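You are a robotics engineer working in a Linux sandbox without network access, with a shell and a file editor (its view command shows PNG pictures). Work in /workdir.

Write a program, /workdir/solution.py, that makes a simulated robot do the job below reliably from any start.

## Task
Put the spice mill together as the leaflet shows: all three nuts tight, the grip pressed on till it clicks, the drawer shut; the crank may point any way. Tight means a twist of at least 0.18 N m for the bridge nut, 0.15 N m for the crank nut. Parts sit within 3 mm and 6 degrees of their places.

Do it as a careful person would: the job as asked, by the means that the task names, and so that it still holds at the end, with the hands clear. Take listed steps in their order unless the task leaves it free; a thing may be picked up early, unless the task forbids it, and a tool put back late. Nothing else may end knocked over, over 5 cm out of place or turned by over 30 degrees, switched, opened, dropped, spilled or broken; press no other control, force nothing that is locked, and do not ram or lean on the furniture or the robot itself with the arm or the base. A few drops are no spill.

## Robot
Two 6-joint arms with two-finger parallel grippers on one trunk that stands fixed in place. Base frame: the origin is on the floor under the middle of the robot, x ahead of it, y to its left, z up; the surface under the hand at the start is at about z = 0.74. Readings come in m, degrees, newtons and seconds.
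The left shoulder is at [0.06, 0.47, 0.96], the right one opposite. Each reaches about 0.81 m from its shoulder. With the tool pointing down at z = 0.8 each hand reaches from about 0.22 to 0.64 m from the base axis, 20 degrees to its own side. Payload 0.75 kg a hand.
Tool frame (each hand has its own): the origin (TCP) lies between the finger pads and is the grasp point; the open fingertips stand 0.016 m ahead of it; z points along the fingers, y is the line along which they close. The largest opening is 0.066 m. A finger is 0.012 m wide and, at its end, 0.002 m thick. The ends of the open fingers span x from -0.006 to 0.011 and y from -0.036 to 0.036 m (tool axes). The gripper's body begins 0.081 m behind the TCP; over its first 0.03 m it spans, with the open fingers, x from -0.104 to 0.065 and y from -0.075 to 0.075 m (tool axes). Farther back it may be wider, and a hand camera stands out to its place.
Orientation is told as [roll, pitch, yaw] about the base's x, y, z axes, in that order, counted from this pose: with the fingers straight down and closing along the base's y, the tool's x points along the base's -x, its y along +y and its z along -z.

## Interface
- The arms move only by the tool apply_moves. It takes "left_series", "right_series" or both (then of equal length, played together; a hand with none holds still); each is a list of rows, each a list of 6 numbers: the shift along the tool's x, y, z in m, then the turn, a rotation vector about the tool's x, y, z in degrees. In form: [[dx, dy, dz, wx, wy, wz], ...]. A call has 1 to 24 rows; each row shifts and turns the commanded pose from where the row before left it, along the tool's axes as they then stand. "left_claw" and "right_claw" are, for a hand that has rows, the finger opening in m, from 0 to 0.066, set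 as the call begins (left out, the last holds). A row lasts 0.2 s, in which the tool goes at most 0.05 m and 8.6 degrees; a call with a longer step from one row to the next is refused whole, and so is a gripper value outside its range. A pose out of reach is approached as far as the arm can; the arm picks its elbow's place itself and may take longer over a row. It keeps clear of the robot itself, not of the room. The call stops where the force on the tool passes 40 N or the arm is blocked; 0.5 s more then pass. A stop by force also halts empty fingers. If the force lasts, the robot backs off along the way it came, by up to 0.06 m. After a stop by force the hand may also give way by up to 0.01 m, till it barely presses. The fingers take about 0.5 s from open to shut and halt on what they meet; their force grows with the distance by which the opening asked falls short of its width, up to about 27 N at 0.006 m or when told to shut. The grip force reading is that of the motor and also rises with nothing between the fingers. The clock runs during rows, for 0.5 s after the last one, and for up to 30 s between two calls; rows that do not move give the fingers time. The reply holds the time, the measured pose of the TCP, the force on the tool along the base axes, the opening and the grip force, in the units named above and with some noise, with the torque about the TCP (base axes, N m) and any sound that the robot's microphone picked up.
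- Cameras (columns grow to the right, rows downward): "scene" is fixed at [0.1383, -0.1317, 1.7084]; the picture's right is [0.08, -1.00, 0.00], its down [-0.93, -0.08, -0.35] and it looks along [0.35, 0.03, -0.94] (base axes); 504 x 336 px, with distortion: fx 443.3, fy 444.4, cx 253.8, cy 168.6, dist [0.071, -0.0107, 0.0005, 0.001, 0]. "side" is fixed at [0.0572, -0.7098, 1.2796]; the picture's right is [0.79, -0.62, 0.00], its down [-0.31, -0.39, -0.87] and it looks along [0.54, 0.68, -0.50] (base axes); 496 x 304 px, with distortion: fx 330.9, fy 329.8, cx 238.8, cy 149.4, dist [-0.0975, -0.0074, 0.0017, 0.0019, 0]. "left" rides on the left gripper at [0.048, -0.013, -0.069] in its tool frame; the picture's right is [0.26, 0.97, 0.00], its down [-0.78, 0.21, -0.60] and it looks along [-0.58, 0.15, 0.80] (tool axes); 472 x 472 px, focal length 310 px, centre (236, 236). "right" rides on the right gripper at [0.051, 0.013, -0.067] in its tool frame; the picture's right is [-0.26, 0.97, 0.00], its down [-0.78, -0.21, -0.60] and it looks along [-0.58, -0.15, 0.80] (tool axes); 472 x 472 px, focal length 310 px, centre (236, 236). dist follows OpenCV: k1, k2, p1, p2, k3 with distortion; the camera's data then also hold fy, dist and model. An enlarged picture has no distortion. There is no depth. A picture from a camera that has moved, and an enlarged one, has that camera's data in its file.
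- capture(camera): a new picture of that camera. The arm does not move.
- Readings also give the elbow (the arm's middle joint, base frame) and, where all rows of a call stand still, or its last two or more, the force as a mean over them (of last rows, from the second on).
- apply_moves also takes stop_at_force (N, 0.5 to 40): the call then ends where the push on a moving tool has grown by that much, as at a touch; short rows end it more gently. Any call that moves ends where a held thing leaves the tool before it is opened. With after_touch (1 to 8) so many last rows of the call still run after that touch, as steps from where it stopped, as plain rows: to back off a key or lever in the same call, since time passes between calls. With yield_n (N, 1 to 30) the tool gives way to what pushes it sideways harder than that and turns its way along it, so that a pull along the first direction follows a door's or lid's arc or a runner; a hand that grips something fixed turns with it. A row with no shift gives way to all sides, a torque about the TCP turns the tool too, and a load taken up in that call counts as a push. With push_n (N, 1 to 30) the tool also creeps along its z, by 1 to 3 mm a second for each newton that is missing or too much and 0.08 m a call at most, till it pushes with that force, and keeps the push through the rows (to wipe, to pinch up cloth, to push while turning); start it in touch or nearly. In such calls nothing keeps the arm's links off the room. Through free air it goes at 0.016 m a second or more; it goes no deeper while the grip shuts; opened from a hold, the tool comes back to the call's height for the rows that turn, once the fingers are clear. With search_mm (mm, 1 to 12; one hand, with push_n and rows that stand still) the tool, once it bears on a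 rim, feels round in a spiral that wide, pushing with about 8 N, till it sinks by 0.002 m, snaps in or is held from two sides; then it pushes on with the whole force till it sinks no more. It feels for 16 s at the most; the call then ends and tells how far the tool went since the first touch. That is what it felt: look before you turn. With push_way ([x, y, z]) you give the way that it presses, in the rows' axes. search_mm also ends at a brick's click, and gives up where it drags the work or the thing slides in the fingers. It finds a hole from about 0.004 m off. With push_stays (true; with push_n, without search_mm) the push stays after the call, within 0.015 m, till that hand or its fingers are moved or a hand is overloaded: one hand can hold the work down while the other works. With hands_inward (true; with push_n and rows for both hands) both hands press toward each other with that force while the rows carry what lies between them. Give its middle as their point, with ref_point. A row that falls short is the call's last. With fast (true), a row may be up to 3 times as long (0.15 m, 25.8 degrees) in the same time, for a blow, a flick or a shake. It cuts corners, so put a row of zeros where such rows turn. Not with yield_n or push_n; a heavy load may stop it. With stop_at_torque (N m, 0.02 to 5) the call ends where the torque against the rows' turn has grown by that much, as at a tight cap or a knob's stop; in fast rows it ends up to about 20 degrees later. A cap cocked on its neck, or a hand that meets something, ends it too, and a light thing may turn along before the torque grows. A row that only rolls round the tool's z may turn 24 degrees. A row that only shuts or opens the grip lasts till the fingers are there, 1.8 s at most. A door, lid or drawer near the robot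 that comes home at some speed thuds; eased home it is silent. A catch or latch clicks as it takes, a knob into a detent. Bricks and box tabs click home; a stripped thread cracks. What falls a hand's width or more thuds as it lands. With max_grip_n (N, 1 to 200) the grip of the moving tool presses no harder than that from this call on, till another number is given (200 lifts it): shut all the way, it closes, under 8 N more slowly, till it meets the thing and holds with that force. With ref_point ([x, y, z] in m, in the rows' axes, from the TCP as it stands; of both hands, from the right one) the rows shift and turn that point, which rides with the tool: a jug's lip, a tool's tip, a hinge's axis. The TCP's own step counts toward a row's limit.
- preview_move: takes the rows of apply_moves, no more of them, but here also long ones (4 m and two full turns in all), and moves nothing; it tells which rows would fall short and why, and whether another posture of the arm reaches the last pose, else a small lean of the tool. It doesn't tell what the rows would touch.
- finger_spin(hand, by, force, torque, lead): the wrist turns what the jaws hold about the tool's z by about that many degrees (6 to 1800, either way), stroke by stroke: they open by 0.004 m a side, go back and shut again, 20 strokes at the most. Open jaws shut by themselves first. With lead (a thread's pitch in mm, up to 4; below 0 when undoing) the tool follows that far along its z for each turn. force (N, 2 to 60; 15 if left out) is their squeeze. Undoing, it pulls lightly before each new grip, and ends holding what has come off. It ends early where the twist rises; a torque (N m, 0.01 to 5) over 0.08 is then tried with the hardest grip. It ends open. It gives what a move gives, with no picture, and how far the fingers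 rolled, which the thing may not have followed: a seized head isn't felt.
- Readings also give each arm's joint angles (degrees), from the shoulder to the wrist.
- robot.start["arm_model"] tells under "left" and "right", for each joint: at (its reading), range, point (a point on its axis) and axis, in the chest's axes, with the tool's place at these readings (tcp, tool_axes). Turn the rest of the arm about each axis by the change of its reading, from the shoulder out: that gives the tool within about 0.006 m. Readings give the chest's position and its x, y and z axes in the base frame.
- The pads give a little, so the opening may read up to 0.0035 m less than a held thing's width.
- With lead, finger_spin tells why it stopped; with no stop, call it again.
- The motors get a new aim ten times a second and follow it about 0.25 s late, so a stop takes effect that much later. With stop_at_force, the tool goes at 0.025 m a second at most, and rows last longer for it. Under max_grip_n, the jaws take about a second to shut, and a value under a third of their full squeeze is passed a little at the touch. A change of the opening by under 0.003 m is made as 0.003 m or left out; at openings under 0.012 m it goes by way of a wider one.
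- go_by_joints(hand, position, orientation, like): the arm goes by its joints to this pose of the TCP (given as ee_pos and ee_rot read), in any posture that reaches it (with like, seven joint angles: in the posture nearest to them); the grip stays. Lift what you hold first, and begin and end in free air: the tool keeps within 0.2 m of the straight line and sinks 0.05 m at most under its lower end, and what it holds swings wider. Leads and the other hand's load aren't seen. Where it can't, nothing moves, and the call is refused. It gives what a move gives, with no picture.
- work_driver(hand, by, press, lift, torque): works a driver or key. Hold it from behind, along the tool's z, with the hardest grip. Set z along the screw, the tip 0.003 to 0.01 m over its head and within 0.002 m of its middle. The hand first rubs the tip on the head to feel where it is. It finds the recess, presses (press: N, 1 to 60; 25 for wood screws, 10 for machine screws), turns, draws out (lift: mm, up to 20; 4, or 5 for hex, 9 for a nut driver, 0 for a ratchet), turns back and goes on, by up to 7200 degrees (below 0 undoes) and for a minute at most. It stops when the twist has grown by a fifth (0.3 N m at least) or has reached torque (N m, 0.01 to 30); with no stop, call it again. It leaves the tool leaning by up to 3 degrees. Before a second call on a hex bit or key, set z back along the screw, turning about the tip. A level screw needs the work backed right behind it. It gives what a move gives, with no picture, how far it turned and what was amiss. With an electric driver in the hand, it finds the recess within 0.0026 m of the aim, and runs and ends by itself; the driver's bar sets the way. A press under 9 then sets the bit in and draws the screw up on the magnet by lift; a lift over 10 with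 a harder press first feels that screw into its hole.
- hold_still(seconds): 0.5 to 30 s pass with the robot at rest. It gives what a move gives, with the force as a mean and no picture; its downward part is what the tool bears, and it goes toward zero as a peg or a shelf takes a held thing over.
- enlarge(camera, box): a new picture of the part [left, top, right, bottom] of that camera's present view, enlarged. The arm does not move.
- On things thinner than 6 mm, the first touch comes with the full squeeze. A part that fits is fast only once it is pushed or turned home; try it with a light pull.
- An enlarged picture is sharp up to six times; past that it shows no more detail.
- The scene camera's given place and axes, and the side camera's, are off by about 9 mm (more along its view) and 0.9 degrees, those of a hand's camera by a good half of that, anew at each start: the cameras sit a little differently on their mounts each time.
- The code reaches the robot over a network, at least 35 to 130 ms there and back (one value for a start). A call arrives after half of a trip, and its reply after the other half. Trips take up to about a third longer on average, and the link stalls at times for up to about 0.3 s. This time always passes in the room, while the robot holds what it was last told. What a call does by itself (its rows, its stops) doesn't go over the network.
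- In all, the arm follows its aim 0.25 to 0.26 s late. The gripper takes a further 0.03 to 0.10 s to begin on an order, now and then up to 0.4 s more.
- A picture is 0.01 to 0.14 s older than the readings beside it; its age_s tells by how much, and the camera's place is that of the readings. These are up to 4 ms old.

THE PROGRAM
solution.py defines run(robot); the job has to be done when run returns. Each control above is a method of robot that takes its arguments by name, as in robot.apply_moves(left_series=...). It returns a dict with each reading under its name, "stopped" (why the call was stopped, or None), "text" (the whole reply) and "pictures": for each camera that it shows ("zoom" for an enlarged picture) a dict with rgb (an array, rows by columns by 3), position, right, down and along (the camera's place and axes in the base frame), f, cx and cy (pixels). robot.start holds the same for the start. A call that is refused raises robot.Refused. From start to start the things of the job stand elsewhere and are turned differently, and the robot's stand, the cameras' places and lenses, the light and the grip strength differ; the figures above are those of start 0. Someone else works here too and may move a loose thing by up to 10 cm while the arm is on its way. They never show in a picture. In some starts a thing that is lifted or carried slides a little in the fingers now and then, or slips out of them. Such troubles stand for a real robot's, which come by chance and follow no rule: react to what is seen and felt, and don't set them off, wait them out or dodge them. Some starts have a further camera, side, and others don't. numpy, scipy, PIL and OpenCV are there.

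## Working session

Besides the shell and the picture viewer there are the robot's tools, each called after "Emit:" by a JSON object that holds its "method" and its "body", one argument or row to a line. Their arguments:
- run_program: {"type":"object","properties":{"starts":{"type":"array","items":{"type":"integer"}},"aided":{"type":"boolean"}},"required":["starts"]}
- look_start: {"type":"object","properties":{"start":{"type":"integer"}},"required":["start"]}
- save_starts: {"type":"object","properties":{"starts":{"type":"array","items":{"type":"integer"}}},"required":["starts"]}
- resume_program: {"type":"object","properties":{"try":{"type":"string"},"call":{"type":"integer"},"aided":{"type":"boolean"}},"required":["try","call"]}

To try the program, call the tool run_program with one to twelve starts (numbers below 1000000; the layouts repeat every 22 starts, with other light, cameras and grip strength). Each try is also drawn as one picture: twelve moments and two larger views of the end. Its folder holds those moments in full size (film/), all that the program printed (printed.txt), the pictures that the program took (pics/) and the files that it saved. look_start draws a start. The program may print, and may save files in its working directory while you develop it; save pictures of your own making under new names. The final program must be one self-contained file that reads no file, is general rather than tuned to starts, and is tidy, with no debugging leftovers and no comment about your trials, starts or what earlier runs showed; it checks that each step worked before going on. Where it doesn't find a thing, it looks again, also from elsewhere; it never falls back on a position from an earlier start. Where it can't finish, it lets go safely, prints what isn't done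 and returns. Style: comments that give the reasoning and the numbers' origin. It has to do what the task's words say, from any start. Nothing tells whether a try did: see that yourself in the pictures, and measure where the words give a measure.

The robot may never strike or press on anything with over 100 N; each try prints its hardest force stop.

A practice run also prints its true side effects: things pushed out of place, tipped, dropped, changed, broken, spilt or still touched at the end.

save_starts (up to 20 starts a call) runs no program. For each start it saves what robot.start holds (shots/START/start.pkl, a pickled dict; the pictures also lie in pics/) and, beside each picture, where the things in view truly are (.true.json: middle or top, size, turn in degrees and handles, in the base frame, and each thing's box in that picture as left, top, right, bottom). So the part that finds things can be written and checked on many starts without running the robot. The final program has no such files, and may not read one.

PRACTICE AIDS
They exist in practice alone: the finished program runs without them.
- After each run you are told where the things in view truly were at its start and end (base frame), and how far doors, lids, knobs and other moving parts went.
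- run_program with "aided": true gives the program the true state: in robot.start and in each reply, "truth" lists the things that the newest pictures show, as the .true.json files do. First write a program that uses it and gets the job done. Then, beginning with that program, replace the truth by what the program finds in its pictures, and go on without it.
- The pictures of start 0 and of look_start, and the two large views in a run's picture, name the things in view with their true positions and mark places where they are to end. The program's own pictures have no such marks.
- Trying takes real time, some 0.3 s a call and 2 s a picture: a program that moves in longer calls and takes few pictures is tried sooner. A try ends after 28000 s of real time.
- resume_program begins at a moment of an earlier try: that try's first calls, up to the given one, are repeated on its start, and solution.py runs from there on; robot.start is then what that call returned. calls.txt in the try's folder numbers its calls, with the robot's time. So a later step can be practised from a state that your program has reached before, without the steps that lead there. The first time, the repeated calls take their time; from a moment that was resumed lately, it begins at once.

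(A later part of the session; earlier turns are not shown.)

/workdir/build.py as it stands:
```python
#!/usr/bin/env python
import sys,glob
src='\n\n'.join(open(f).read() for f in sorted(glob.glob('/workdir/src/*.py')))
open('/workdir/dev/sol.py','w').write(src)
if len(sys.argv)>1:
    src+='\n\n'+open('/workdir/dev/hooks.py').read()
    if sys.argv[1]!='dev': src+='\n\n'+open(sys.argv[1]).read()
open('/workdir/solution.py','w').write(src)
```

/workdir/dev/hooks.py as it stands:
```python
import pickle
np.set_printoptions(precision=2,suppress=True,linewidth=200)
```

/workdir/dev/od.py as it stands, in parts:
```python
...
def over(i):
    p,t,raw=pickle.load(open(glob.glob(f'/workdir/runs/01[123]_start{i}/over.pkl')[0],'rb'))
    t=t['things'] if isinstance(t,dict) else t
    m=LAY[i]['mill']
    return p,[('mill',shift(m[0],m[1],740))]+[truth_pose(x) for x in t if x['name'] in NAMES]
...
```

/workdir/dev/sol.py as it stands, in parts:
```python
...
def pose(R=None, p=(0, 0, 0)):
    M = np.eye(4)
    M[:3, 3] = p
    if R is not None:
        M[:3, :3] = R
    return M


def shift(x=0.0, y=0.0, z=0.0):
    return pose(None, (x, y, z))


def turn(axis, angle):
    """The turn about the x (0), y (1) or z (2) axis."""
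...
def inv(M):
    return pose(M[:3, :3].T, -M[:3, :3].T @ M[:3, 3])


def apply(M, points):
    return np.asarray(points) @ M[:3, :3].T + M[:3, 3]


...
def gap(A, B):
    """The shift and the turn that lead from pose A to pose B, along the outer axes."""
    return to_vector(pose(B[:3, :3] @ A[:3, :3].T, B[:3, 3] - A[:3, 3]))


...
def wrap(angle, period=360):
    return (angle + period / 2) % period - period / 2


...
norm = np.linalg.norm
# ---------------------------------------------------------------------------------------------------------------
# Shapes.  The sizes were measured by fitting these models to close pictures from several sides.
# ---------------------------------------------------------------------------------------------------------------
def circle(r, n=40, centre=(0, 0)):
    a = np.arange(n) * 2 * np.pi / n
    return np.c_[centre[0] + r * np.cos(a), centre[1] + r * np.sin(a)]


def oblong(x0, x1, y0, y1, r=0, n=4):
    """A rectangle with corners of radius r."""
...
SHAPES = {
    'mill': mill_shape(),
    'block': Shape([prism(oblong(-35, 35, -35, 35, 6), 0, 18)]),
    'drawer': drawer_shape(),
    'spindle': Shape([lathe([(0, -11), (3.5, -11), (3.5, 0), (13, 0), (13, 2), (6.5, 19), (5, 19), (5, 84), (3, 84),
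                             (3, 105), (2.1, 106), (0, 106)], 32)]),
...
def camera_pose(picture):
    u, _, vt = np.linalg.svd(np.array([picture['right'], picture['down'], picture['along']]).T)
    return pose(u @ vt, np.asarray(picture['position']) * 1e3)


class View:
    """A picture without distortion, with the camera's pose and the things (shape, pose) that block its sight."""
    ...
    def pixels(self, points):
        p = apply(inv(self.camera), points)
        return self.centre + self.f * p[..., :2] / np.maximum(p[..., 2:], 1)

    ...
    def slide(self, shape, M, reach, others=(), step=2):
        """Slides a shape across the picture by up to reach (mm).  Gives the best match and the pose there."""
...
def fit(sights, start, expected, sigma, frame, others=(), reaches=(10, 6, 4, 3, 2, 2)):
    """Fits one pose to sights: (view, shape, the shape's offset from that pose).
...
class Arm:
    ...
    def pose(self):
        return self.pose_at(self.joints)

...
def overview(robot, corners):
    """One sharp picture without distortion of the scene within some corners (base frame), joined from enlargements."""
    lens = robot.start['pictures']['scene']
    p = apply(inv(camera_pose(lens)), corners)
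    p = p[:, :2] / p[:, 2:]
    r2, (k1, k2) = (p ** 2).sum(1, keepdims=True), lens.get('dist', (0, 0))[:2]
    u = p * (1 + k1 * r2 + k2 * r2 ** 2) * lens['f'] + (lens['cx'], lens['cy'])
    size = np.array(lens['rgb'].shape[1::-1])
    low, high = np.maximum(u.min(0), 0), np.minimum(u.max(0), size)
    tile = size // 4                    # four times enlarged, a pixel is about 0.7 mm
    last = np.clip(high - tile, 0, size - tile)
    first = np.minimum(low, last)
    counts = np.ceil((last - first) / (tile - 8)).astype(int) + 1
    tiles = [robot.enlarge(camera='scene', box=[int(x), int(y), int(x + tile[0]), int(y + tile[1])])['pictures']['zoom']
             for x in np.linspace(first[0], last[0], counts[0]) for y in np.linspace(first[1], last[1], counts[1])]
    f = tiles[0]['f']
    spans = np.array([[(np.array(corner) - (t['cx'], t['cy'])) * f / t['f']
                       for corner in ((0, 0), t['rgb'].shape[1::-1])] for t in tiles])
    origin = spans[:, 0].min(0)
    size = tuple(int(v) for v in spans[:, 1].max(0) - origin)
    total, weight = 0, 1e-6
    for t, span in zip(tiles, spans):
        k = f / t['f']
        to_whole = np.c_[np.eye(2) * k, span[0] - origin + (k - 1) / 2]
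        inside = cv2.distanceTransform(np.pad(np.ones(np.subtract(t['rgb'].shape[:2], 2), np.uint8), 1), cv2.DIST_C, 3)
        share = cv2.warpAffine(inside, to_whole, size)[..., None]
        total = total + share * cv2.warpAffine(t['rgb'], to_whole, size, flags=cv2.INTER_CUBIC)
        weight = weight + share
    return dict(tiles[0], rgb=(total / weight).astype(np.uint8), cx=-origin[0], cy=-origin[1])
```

View /tmp/m.png

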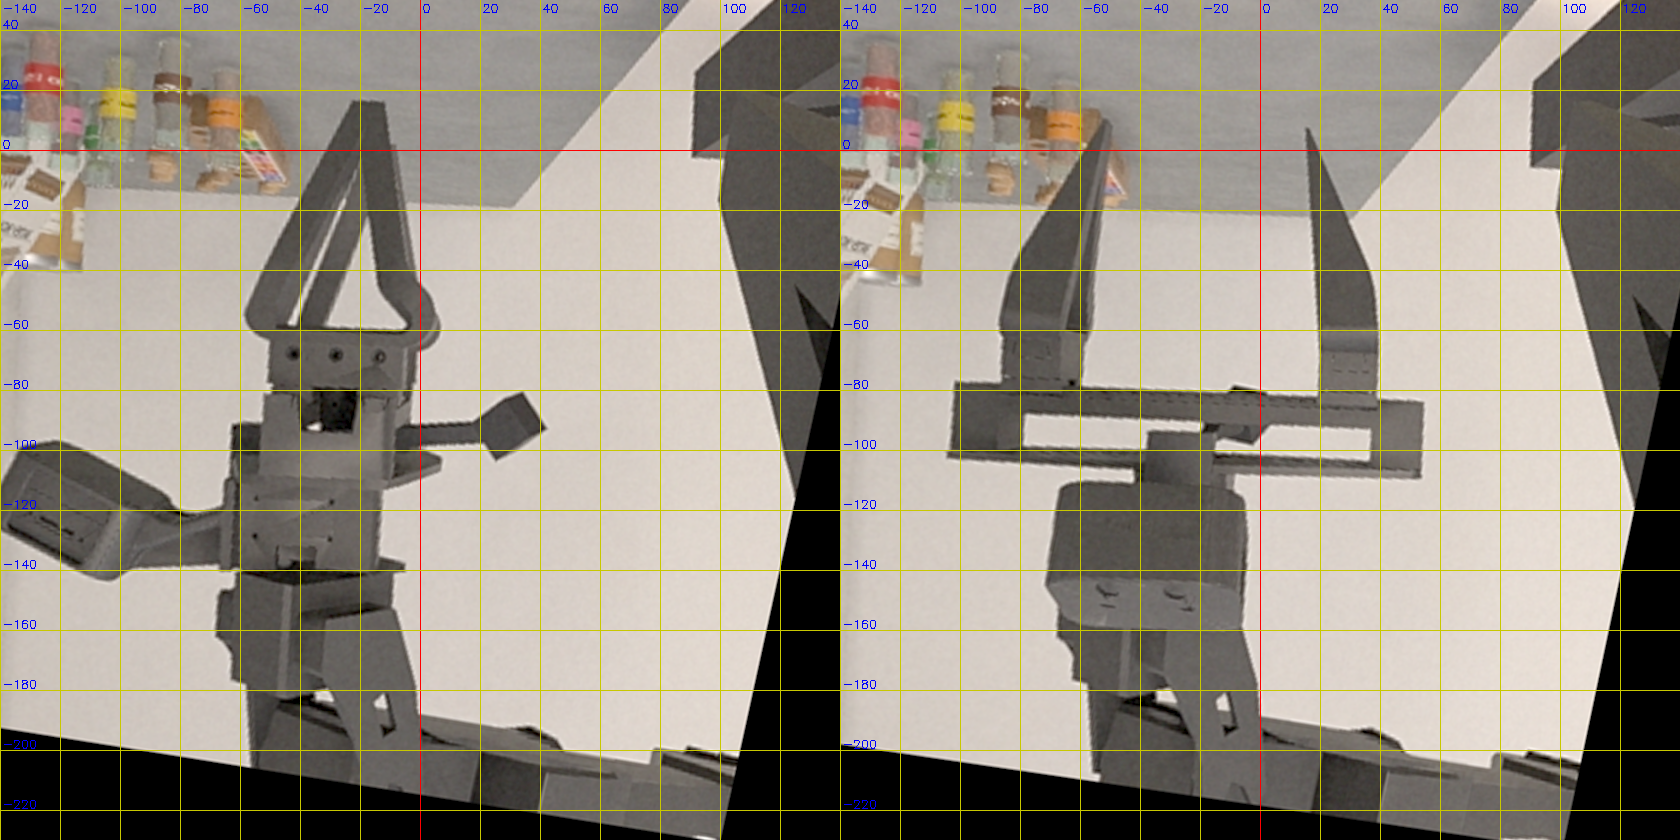

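```bash
cd /workdir && cp /tmp/c.py dev/col0.py && python dev/col0.py
```

```text
mat 20 
  med [ 95.98 109.3   94.46   0.     0.  ] min [79.61 86.   70.17  0.    0.  ] max [126.31 149.58 141.8    0.     0.  ]
mill 20 
  med [ 0.41 -0.12 -0.5   0.78 16.  ] min [ 0.35 -0.2  -0.55  0.73  3.42] max [ 0.45 -0.06 -0.31  0.92 32.15]
drawer 20 
  med [ 0.39 -0.26 -0.34  0.64 19.06] min [ 0.35 -0.31 -0.56  0.54  0.78] max [ 0.41 -0.21 -0.24  0.79 29.89]
ring 20 
  med [ 0.05  0.07 -0.32  0.82 17.03] min [-0.06 -0.   -0.69  0.65  5.05] max [ 0.12  0.15  0.03  0.93 30.27]
hopper 20 
  med [ 0.71 -0.63 -1.06  0.86 17.16] min [ 0.48 -0.96 -1.3   0.81  5.19] max [ 0.83 -0.43 -0.89  0.91 31.73]
bridge 20 
  med [ 0.12  0.11 -0.65  0.87 15.09] min [ 0.02  0.1  -0.76  0.7   5.52] max [ 0.13  0.16 -0.49  0.96 29.75]
crank 20 
  med [ 1.    0.02 -0.33  0.81 17.07] min [ 0.8  -0.02 -0.52  0.61  6.45] max [ 1.14  0.07 -0.2   0.95 32.67]
nut 40 
  med [ 0.37 -0.83 -0.14  0.54 15.14] min [ 0.17 -0.88 -0.38  0.27  6.13] max [ 0.4  -0.42  0.48  0.76 35.11]
cap 20 
  med [ 0.14  0.12 -0.71  0.83 16.18] min [ 0.05  0.08 -0.84  0.57  7.15] max [ 0.15  0.16 -0.3   0.97 30.45]
grip 20 
  med [ 0.38 -0.3   0.1   1.   30.7 ] min [ 0.3  -0.3  -1.13  0.35  7.51] max [ 0.4  -0.03  0.28  1.   48.07]
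```

View /tmp/m.png

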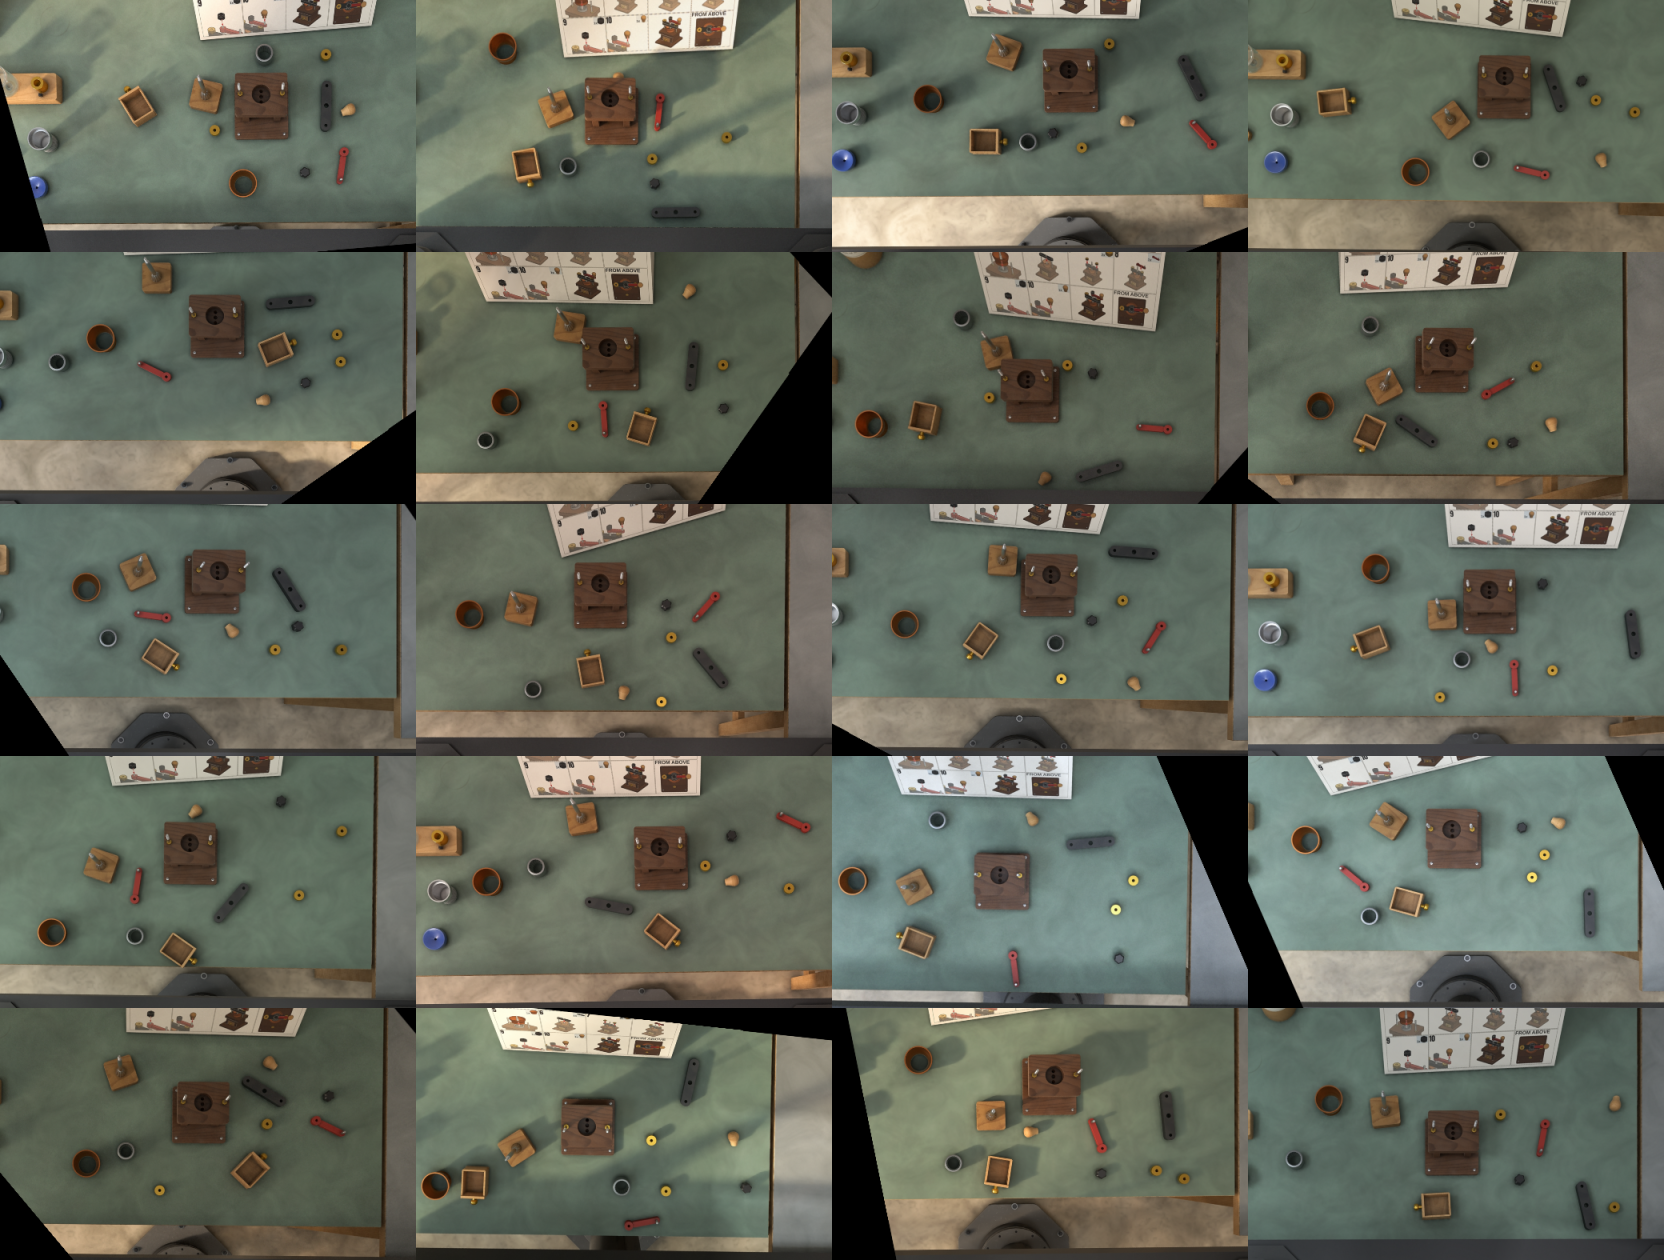

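```bash
cd /workdir && cat > src/50_survey.py <<'E'
# ---------------------------------------------------------------------------------------------------------------
# Searching a whole picture: colour proposes places, the edge fit confirms them
# ---------------------------------------------------------------------------------------------------------------

TABLE_Z = 740
# The mat around the mill, as far as the job's things can lie on it: x and y in the mill's frame.
WORK_AREA = (-260, 260, -440, 470)

# Tints as log(red / green), log(blue / green) and log(brightness), each less the mat's, and their spreads.
# Taken against the mat they hardly depend on the light or the camera.
WOOD, BLACK = ((0.39, -0.28, -0.1), (0.12, 0.14, 0.6)), ((0.13, 0.12, -0.65), (0.09, 0.09, 0.4))
TINTS = {'mill': ((0.41, -0.12, -0.5), (0.12, 0.1, 0.5)), 'block': WOOD, 'drawer': WOOD, 'grip': WOOD,
         'hopper': ((0.7, -0.63, -0.9), (0.22, 0.35, 0.7)), 'crank': ((1.0, 0.02, -0.3), (0.3, 0.18, 0.7)),
         'nut': ((0.3, -0.75, 0), (0.17, 0.3, 0.8)), 'ring': ((0.1, 0.1, -0.2), (0.09, 0.09, 0.8)),
         'bridge': BLACK, 'cap': BLACK}
# After how many degrees a thing looks the same again, and in what steps its heading is tried.
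TURNS = {'mill': (360, 12), 'block': (90, 10), 'drawer': (360, 10), 'bridge': (180, 6), 'crank': (360, 8),
         'grip': (360, 20), 'cap': (60, 20), 'hopper': (1, 1), 'ring': (1, 1), 'nut': (1, 1), 'spindle': (1, 1)}
# How a thing lies on the table.  The grip rests on its bulge and the rim of its narrow end, which tilts it 14 degrees.
RESTS = {kind: np.eye(4) for kind in SHAPES}
RESTS['grip'] = shift(-16, 0, 7.9) @ turn(1, 76)


def overview(robot, corners):
    """One sharp picture without distortion of the scene within some corners (base frame), joined from enlargements."""
    lens = robot.start['pictures']['scene']
    p = apply(inv(camera_pose(lens)), corners)
    p = p[:, :2] / p[:, 2:]
    r2, (k1, k2) = (p ** 2).sum(1, keepdims=True), lens.get('dist', (0, 0))[:2]
    u = p * (1 + k1 * r2 + k2 * r2 ** 2) * lens['f'] + (lens['cx'], lens['cy'])
    wanted = cv2.convexHull(u.astype(np.float32))
    size = np.array(lens['rgb'].shape[1::-1])
    tile = size // 4                    # four times enlarged, a pixel is about 0.7 mm
    last = np.clip(u.max(0) - tile, 0, size - tile)
    first = np.clip(u.min(0), 0, last)
    counts = np.ceil((last - first) / (tile - 8)).astype(int) + 1
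    tiles = []
    for x in np.linspace(first[0], last[0], counts[0]).astype(int):
        for y in np.linspace(first[1], last[1], counts[1]).astype(int):
            if cv2.intersectConvexConvex(wanted, np.float32(oblong(x, x + tile[0], y, y + tile[1])))[0] > 0:
                box = [int(v) for v in (x, y, x + tile[0], y + tile[1])]
                tiles.append(robot.enlarge(camera='scene', box=box)['pictures']['zoom'])
    f = tiles[0]['f']
    spans = np.array([[(np.array(corner) - (t['cx'], t['cy'])) * f / t['f']
                       for corner in ((0, 0), t['rgb'].shape[1::-1])] for t in tiles])
    origin = spans[:, 0].min(0)
    size = tuple(int(v) for v in spans[:, 1].max(0) - origin)
    total, weight = 0, 1e-6
    for t, span in zip(tiles, spans):
        k = f / t['f']
        to_whole = np.c_[np.eye(2) * k, span[0] - origin + (k - 1) / 2]
        inside = np.pad(np.ones(np.subtract(t['rgb'].shape[:2], 2), np.uint8), 1)
        share = cv2.warpAffine(cv2.distanceTransform(inside, cv2.DIST_C, 3), to_whole, size)[..., None]
        total = total + share * cv2.warpAffine(t['rgb'], to_whole, size, flags=cv2.INTER_CUBIC)
        weight = weight + share
    return dict(tiles[0], rgb=(total / weight).astype(np.uint8), cx=-origin[0], cy=-origin[1])


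class Tints:
    """A view's colours as tints against the mat, at half its size."""

    def __init__(self, view, area=WORK_AREA):
        self.view = view
        log = np.log(view.image[::2, ::2] + 4)
        tint = np.stack([log[..., 0] - log[..., 1], log[..., 2] - log[..., 1], log.mean(2)], -1)
        rows, columns = np.indices(tint.shape[:2])
        x, y, _ = np.moveaxis(self.ground(np.stack([columns, rows], -1), 0), -1, 0)
        self.inside = (x > area[0]) & (x < area[1]) & (y > area[2]) & (y < area[3]) & (tint[..., 2] > 2.2)
        green = self.inside & (tint[..., 0] + tint[..., 1] < -0.1)
        self.tint = tint - (np.median(tint[green], 0) if green.any() else 0)
        self.mat = np.exp(-0.5 * ((self.tint[..., :2] / 0.07) ** 2).sum(2))

    def ground(self, u, z):
        """Where the rays through some pixels meet the height z."""
        view = self.view
        rays = np.concatenate([(2 * u - view.centre) / view.f, np.ones_like(u[..., :1])], -1) @ view.camera[:3, :3].T
        return view.camera[:3, 3] + rays * (z - view.camera[2, 3]) / np.minimum(rays[..., 2:], -1e-3)

    def likeness(self, kind):
        middle, spread = TINTS[kind]
        return np.exp(-0.5 * (((self.tint - middle) / spread) ** 2).sum(2)) * (1 - self.mat)

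    def covered(self, things):
        mask = np.zeros(self.mat.shape, np.uint8)
        for shape, M in things:
            for triangle in np.int32(self.view.pixels(apply(M, shape.points)).clip(-9999, 9999) / 2)[shape.triangles]:
                cv2.fillConvexPoly(mask, triangle, 1)
        return mask > 0

    def belief(self, kind, found, others):
        """Rates a fit from 0 to 1: by its edges, the colour within them, and a change of colour outside."""
        likeness, free = self.likeness(kind), ~self.covered([*others, *self.view.blockers])
        whole = self.covered([(SHAPES[kind], found.pose)])
        around = (cv2.dilate(whole.view(np.uint8), np.ones((9, 9))) > 0) & ~whole & free
        if (whole & free).sum() < 0.45 * whole.sum() or not around.any():
            return 0.0
        inside, outside = likeness[whole & free].mean(), likeness[around].mean()
        return found.score * float(np.clip((inside - outside) / 0.25, 0, 1))

    def search(self, kind, others, sigma, places=4):
        """The likeliest fit of a thing that lies on the table, and the belief in it."""
        shape, view = SHAPES[kind], self.view
        middle = apply(RESTS[kind], shape.middle)
        scale = view.f / 2 / norm(self.ground(view.size / 4, 0) - view.camera[:3, 3])
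        blur = np.clip(0.35 * shape.radius * scale, 2, 30)
        likeness = (self.likeness(kind) * self.inside * ~self.covered([*others, *view.blockers])).astype(np.float32)
        blobs = cv2.GaussianBlur(likeness, (0, 0), blur) - cv2.GaussianBlur(likeness, (0, 0), 2.5 * blur)
        best, (period, step) = (0.0, None), TURNS[kind]
        for _ in range(places):
            _, peak, _, u = cv2.minMaxLoc(blobs)
            if peak < 0.02 or best[0] > 0.7:
                break
            cv2.circle(blobs, u, int(3 * blur), 0, -1)
            x, y, _ = self.ground(np.array(u, float), middle[2])
            guesses = [shift(x, y) @ turn(2, a) @ shift(*-middle[:2]) @ RESTS[kind] for a in range(0, period, step)]
            slid = [view.slide(shape, M, 8 + 0.3 * shape.radius, others) for M in guesses]
            for _, M in sorted(slid, key=lambda s: -s[0])[:2]:
                at = apply(M, shape.middle)
                # Sliding goes across the view; back along the ray, the thing is on the table again.
                M = shift(*(self.ground(view.pixels(at) / 2, middle[2]) - at)) @ M
                found = fit([(view, shape, np.eye(4))], M, M, sigma, pose(None, apply(M, shape.middle)), others)
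                best = max(best, (self.belief(kind, found, others), found), key=lambda b: b[0])
        return best
E
cat > dev/det0.py <<'E'
from od import *
ims=[]
for i in map(int,sys.argv[1:]) if sys.argv[1:] else range(20):
    t0=time.time()
    p,th=over(i); v=View(p,shift(z=-740)@camera_pose(p))
    b,f=Tints(v,(250,750,-350,350)).search('mill',[],(8,8,8,.5,.5,6))
    W=th[0][1]; line=f'{i} mill {b:.2f} {gap(shift(z=-740)@W,f.pose)} '
    v.camera=inv(f.pose)@v.camera; T=Tints(v); oth=[(SHAPES['mill'],np.eye(4))]
    for k in ('drawer','block','hopper','bridge','crank','ring','nut','nut','cap','grip'):
        b,f=T.search(k,oth,(4,4,2,.5,.5,8))
        tr=[inv(W)@M for kk,M in th if kk==k]
        if k=='block' and not tr: tr=[inv(W)@M@shift(z=-18) for kk,M in th if kk=='spindle']
        if f is None: line+=f'| {k} NONE'; continue
        e=min(norm((apply(f.pose,SHAPES[k].middle)-apply(M,SHAPES[k].middle))[:2]) for M in tr)
        b2,_=T.search(k,oth+[(SHAPES[k],f.pose)],(4,4,2,.5,.5,8))
        line+=f'|{k[:3]} {b:.2f}/{b2:.1f} {e:.0f}'
        if k in('drawer','bridge','crank'): line+=f' {wrap(gap(tr[0],f.pose)[5],TURNS[k][0]):.0f}'
        oth.append((SHAPES[k],f.pose))
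        if k=='block': oth.append((SHAPES['spindle'],f.pose@shift(z=18)))
    print(line,f'{time.time()-t0:.0f}s')
E
./build.py; python dev/det0.py
```

```text
0 mill 0.85 [ 29.41 -12.54   6.69  -0.57  -1.61   0.21] |dra 0.63/0.3 3 0|blo 0.96/0.2 2|hop 0.88/0.0 1|bri 0.72/0.0 2 -0|cra 0.76/0.1 1 -0|rin 0.11/0.1 204|nut 0.39/0.4 2|nut 0.37/0.2 1|cap 0.73/0.5 2|gri 0.86/0.3 2 20s
1 mill 0.83 [20.24  2.12 -1.53  0.1  -0.17 -0.38] |dra 0.52/0.4 3 -0|blo 0.97/0.6 4|hop 0.89/0.1 4|bri 0.93/0.1 4 0|cra 0.93/0.1 3 0|rin 0.09/0.1 505|nut 0.69/0.5 4|nut 0.54/0.2 4|cap 0.71/0.2 3|gri 0.44/0.3 159 16s
2 mill 0.81 [-2.64 -7.66  5.73 -0.27  0.12  0.26] |dra 0.56/0.4 3 0|blo 0.83/0.3 2|hop 0.87/0.0 3|bri 0.67/0.1 2 0|cra 0.74/0.0 2 1|rin 0.86/0.1 3|nut 0.56/0.7 2|nut 0.68/0.3 1|cap 0.75/0.4 2|gri 0.90/0.4 2 16s
3 mill 0.76 [-17.03   2.3    1.32   0.     0.23  -0.68] |dra 0.53/0.3 4 -0|blo 0.99/0.3 3|hop 0.89/0.1 2|bri 0.82/0.1 3 0|cra 0.88/0.1 3 -0|rin 0.09/0.0 369|nut 0.66/0.5 3|nut 0.48/0.3 3|cap 0.80/0.5 3|gri 0.90/0.3 3 12s
4 mill 0.77 [14.64 -4.97  5.49 -0.04 -0.38 -0.28] |dra 0.50/0.4 3 1|blo 0.98/0.3 3|hop 0.86/0.0 3|bri 0.88/0.1 3 -0|cra 0.93/0.1 3 0|rin 0.08/0.1 630|nut 0.51/0.5 3|nut 0.48/0.3 2|cap 0.88/0.4 2|gri 0.84/0.2 3 17s
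5 mill 0.79 [-16.43   1.72 -11.2   -0.3    0.27   0.3 ] |dra 0.52/0.3 1 -0|blo 0.95/0.2 1|hop 0.85/0.1 1|bri 0.91/0.0 1 0|cra 0.76/0.1 1 -0|rin 0.13/0.1 541|nut 0.49/0.5 1|nut 0.47/0.2 1|cap 0.75/0.4 2|gri 0.84/0.4 2 16s
6 mill 0.78 [  5.83  -7.34 -12.73  -0.08   0.06  -0.68] |dra 0.53/0.3 3 0|blo 0.83/0.3 2|hop 0.85/0.1 2|bri 0.78/0.1 4 -0|cra 0.59/0.1 3 0|rin 0.13/0.1 470|nut 0.53/0.5 2|nut 0.47/0.3 2|cap 0.80/0.5 3|gri 0.92/0.3 3 21s
7 mill 0.73 [-19.39   8.27  -9.87   0.33   0.55  -0.19] |dra 0.48/0.3 2 1|blo 0.88/0.2 3|hop 0.86/0.1 3|bri 0.82/0.1 3 0|cra 0.86/0.1 3 -0|rin 0.83/0.1 3|nut 0.58/0.5 3|nut 0.53/0.3 4|cap 0.71/0.4 4|gri 1.00/0.4 4 20s
8 mill 0.73 [ 2.2  15.14 15.5   0.41  0.2  -0.3 ] |dra 0.51/0.3 3 0|blo 1.00/0.2 1|hop 0.90/0.1 2|bri 0.97/0.0 2 -0|cra 0.73/0.1 2 0|rin 0.11/0.1 506|nut 0.58/0.5 2|nut 0.46/0.3 1|cap 0.80/0.4 2|gri 0.93/0.3 2 12s
9 mill 0.78 [ 18.34 -20.85  -2.92  -0.71  -0.9   -0.16] |dra 0.52/0.2 2 -0|blo 0.97/0.2 1|hop 0.82/0.1 1|bri 0.90/0.0 0 -0|cra 0.93/0.1 0 0|rin 0.16/0.1 565|nut 0.59/0.5 0|nut 0.49/0.3 0|cap 0.80/0.6 1|gri 1.00/0.4 1 7s
10 mill 0.79 [-2.39  2.45 -0.08  0.17 -0.5  -0.59] |dra 0.56/0.4 0 0|blo 0.97/0.2 2|hop 0.91/0.1 1|bri 0.96/0.1 1 0|cra 0.73/0.1 1 -0|rin 0.10/0.2 307|nut 0.49/0.5 0|nut 0.46/0.3 2|cap 0.84/0.5 1|gri 1.00/0.4 1 11s
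11 mill 0.78 [  4.36 -14.4   -4.96  -0.57  -0.14   0.09] |dra 0.50/0.3 1 0|blo 0.83/0.2 2|hop 0.86/0.1 2|bri 0.87/0.0 1 0|cra 0.96/0.1 1 0|rin 0.10/0.1 470|nut 0.55/0.5 2|nut 0.53/0.3 1|cap 0.78/0.4 1|gri 0.88/0.2 2 10s
12 mill 0.79 [10.05 14.59 -2.1   0.99 -0.1  -0.98] |dra 0.52/0.3 2 -0|blo 0.83/0.2 4|hop 0.86/0.1 4|bri 0.76/0.1 3 -0|cra 0.73/0.1 3 0|rin 0.16/0.1 541|nut 0.61/0.6 2|nut 0.56/0.3 4|cap 0.77/0.5 3|gri 0.90/0.3 2 10s
13 mill 0.79 [-5.81 30.76 -3.24  0.54 -0.21  0.79] |dra 0.54/0.3 1 0|blo 0.88/0.3 2|hop 0.47/0.0 2|bri 0.78/0.0 3 0|cra 0.94/0.0 3 -0|rin 0.13/0.1 434|nut 0.57/0.5 3|nut 0.54/0.2 3|cap 0.82/0.5 3|gri 0.85/0.4 4 14s
14 mill 0.86 [-3.57 13.84  6.52  0.15 -0.07 -1.  ] |dra 0.48/0.3 2 1|blo 0.84/0.1 2|hop 0.82/0.0 2|bri 0.72/0.0 2 0|cra 0.79/0.0 3 0|rin 0.05/0.0 134|nut 0.55/0.5 2|nut 0.54/0.4 2|cap 0.90/0.4 2|gri 1.00/0.3 3 11s
15 mill 0.78 [-3.64 23.32  2.59  0.82  0.26 -0.31] |dra 0.54/0.3 2 0|blo 0.99/0.2 1|hop 0.83/0.1 1|bri 0.82/0.1 0 -0|cra 0.73/0.0 1 -0|rin 0.07/0.1 435|nut 0.55/0.5 1|nut 0.53/0.3 1|cap 0.86/0.3 1|gri 0.93/0.2 0 12s
16 mill 0.76 [-4.92 -7.16 -3.35 -0.23 -0.26 -0.54] |dra 0.51/0.3 6 -0|blo 0.97/0.2 5|hop 0.90/0.1 5|bri 0.88/0.0 5 0|cra 0.75/0.1 5 0|rin 0.83/0.1 5|nut 0.62/0.6 5|nut 0.62/0.2 5|cap 0.79/0.4 5|gri 0.92/0.4 5 10s
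17 mill 0.76 [ 8.72 12.12 -8.04  0.2  -0.51 -0.92] |dra 0.51/0.3 2 0|blo 0.96/0.2 1|hop 0.83/0.0 0|bri 0.90/0.0 2 -0|cra 0.94/0.0 2 0|rin 0.03/0.0 312|nut 0.73/0.5 2|nut 0.51/0.3 2|cap 0.18/0.1 435|gri 0.90/0.2 3 13s
18 mill 0.79 [13.59 -3.58  6.14 -0.17 -0.67  0.65] |dra 0.53/0.2 5 -0|blo 0.84/0.2 5|hop 0.90/0.1 6|bri 0.88/0.1 5 0|cra 0.72/0.0 5 0|rin 0.09/0.1 531|nut 0.61/0.6 6|nut 0.65/0.4 5|cap 0.85/0.5 6|gri 0.89/0.5 6 15s
19 mill 0.91 [  6.47 -18.35   5.69  -0.7   -0.1   -0.01] |dra 0.57/0.2 1 0|blo 1.00/0.2 1|hop 0.83/0.1 2|bri 0.91/0.1 1 -0|cra 0.89/0.1 1 -0|rin 0.04/0.0 214|nut 0.68/0.5 1|nut 0.49/0.3 1|cap 0.80/0.1 1|gri 1.00/0.3 1 12s
```

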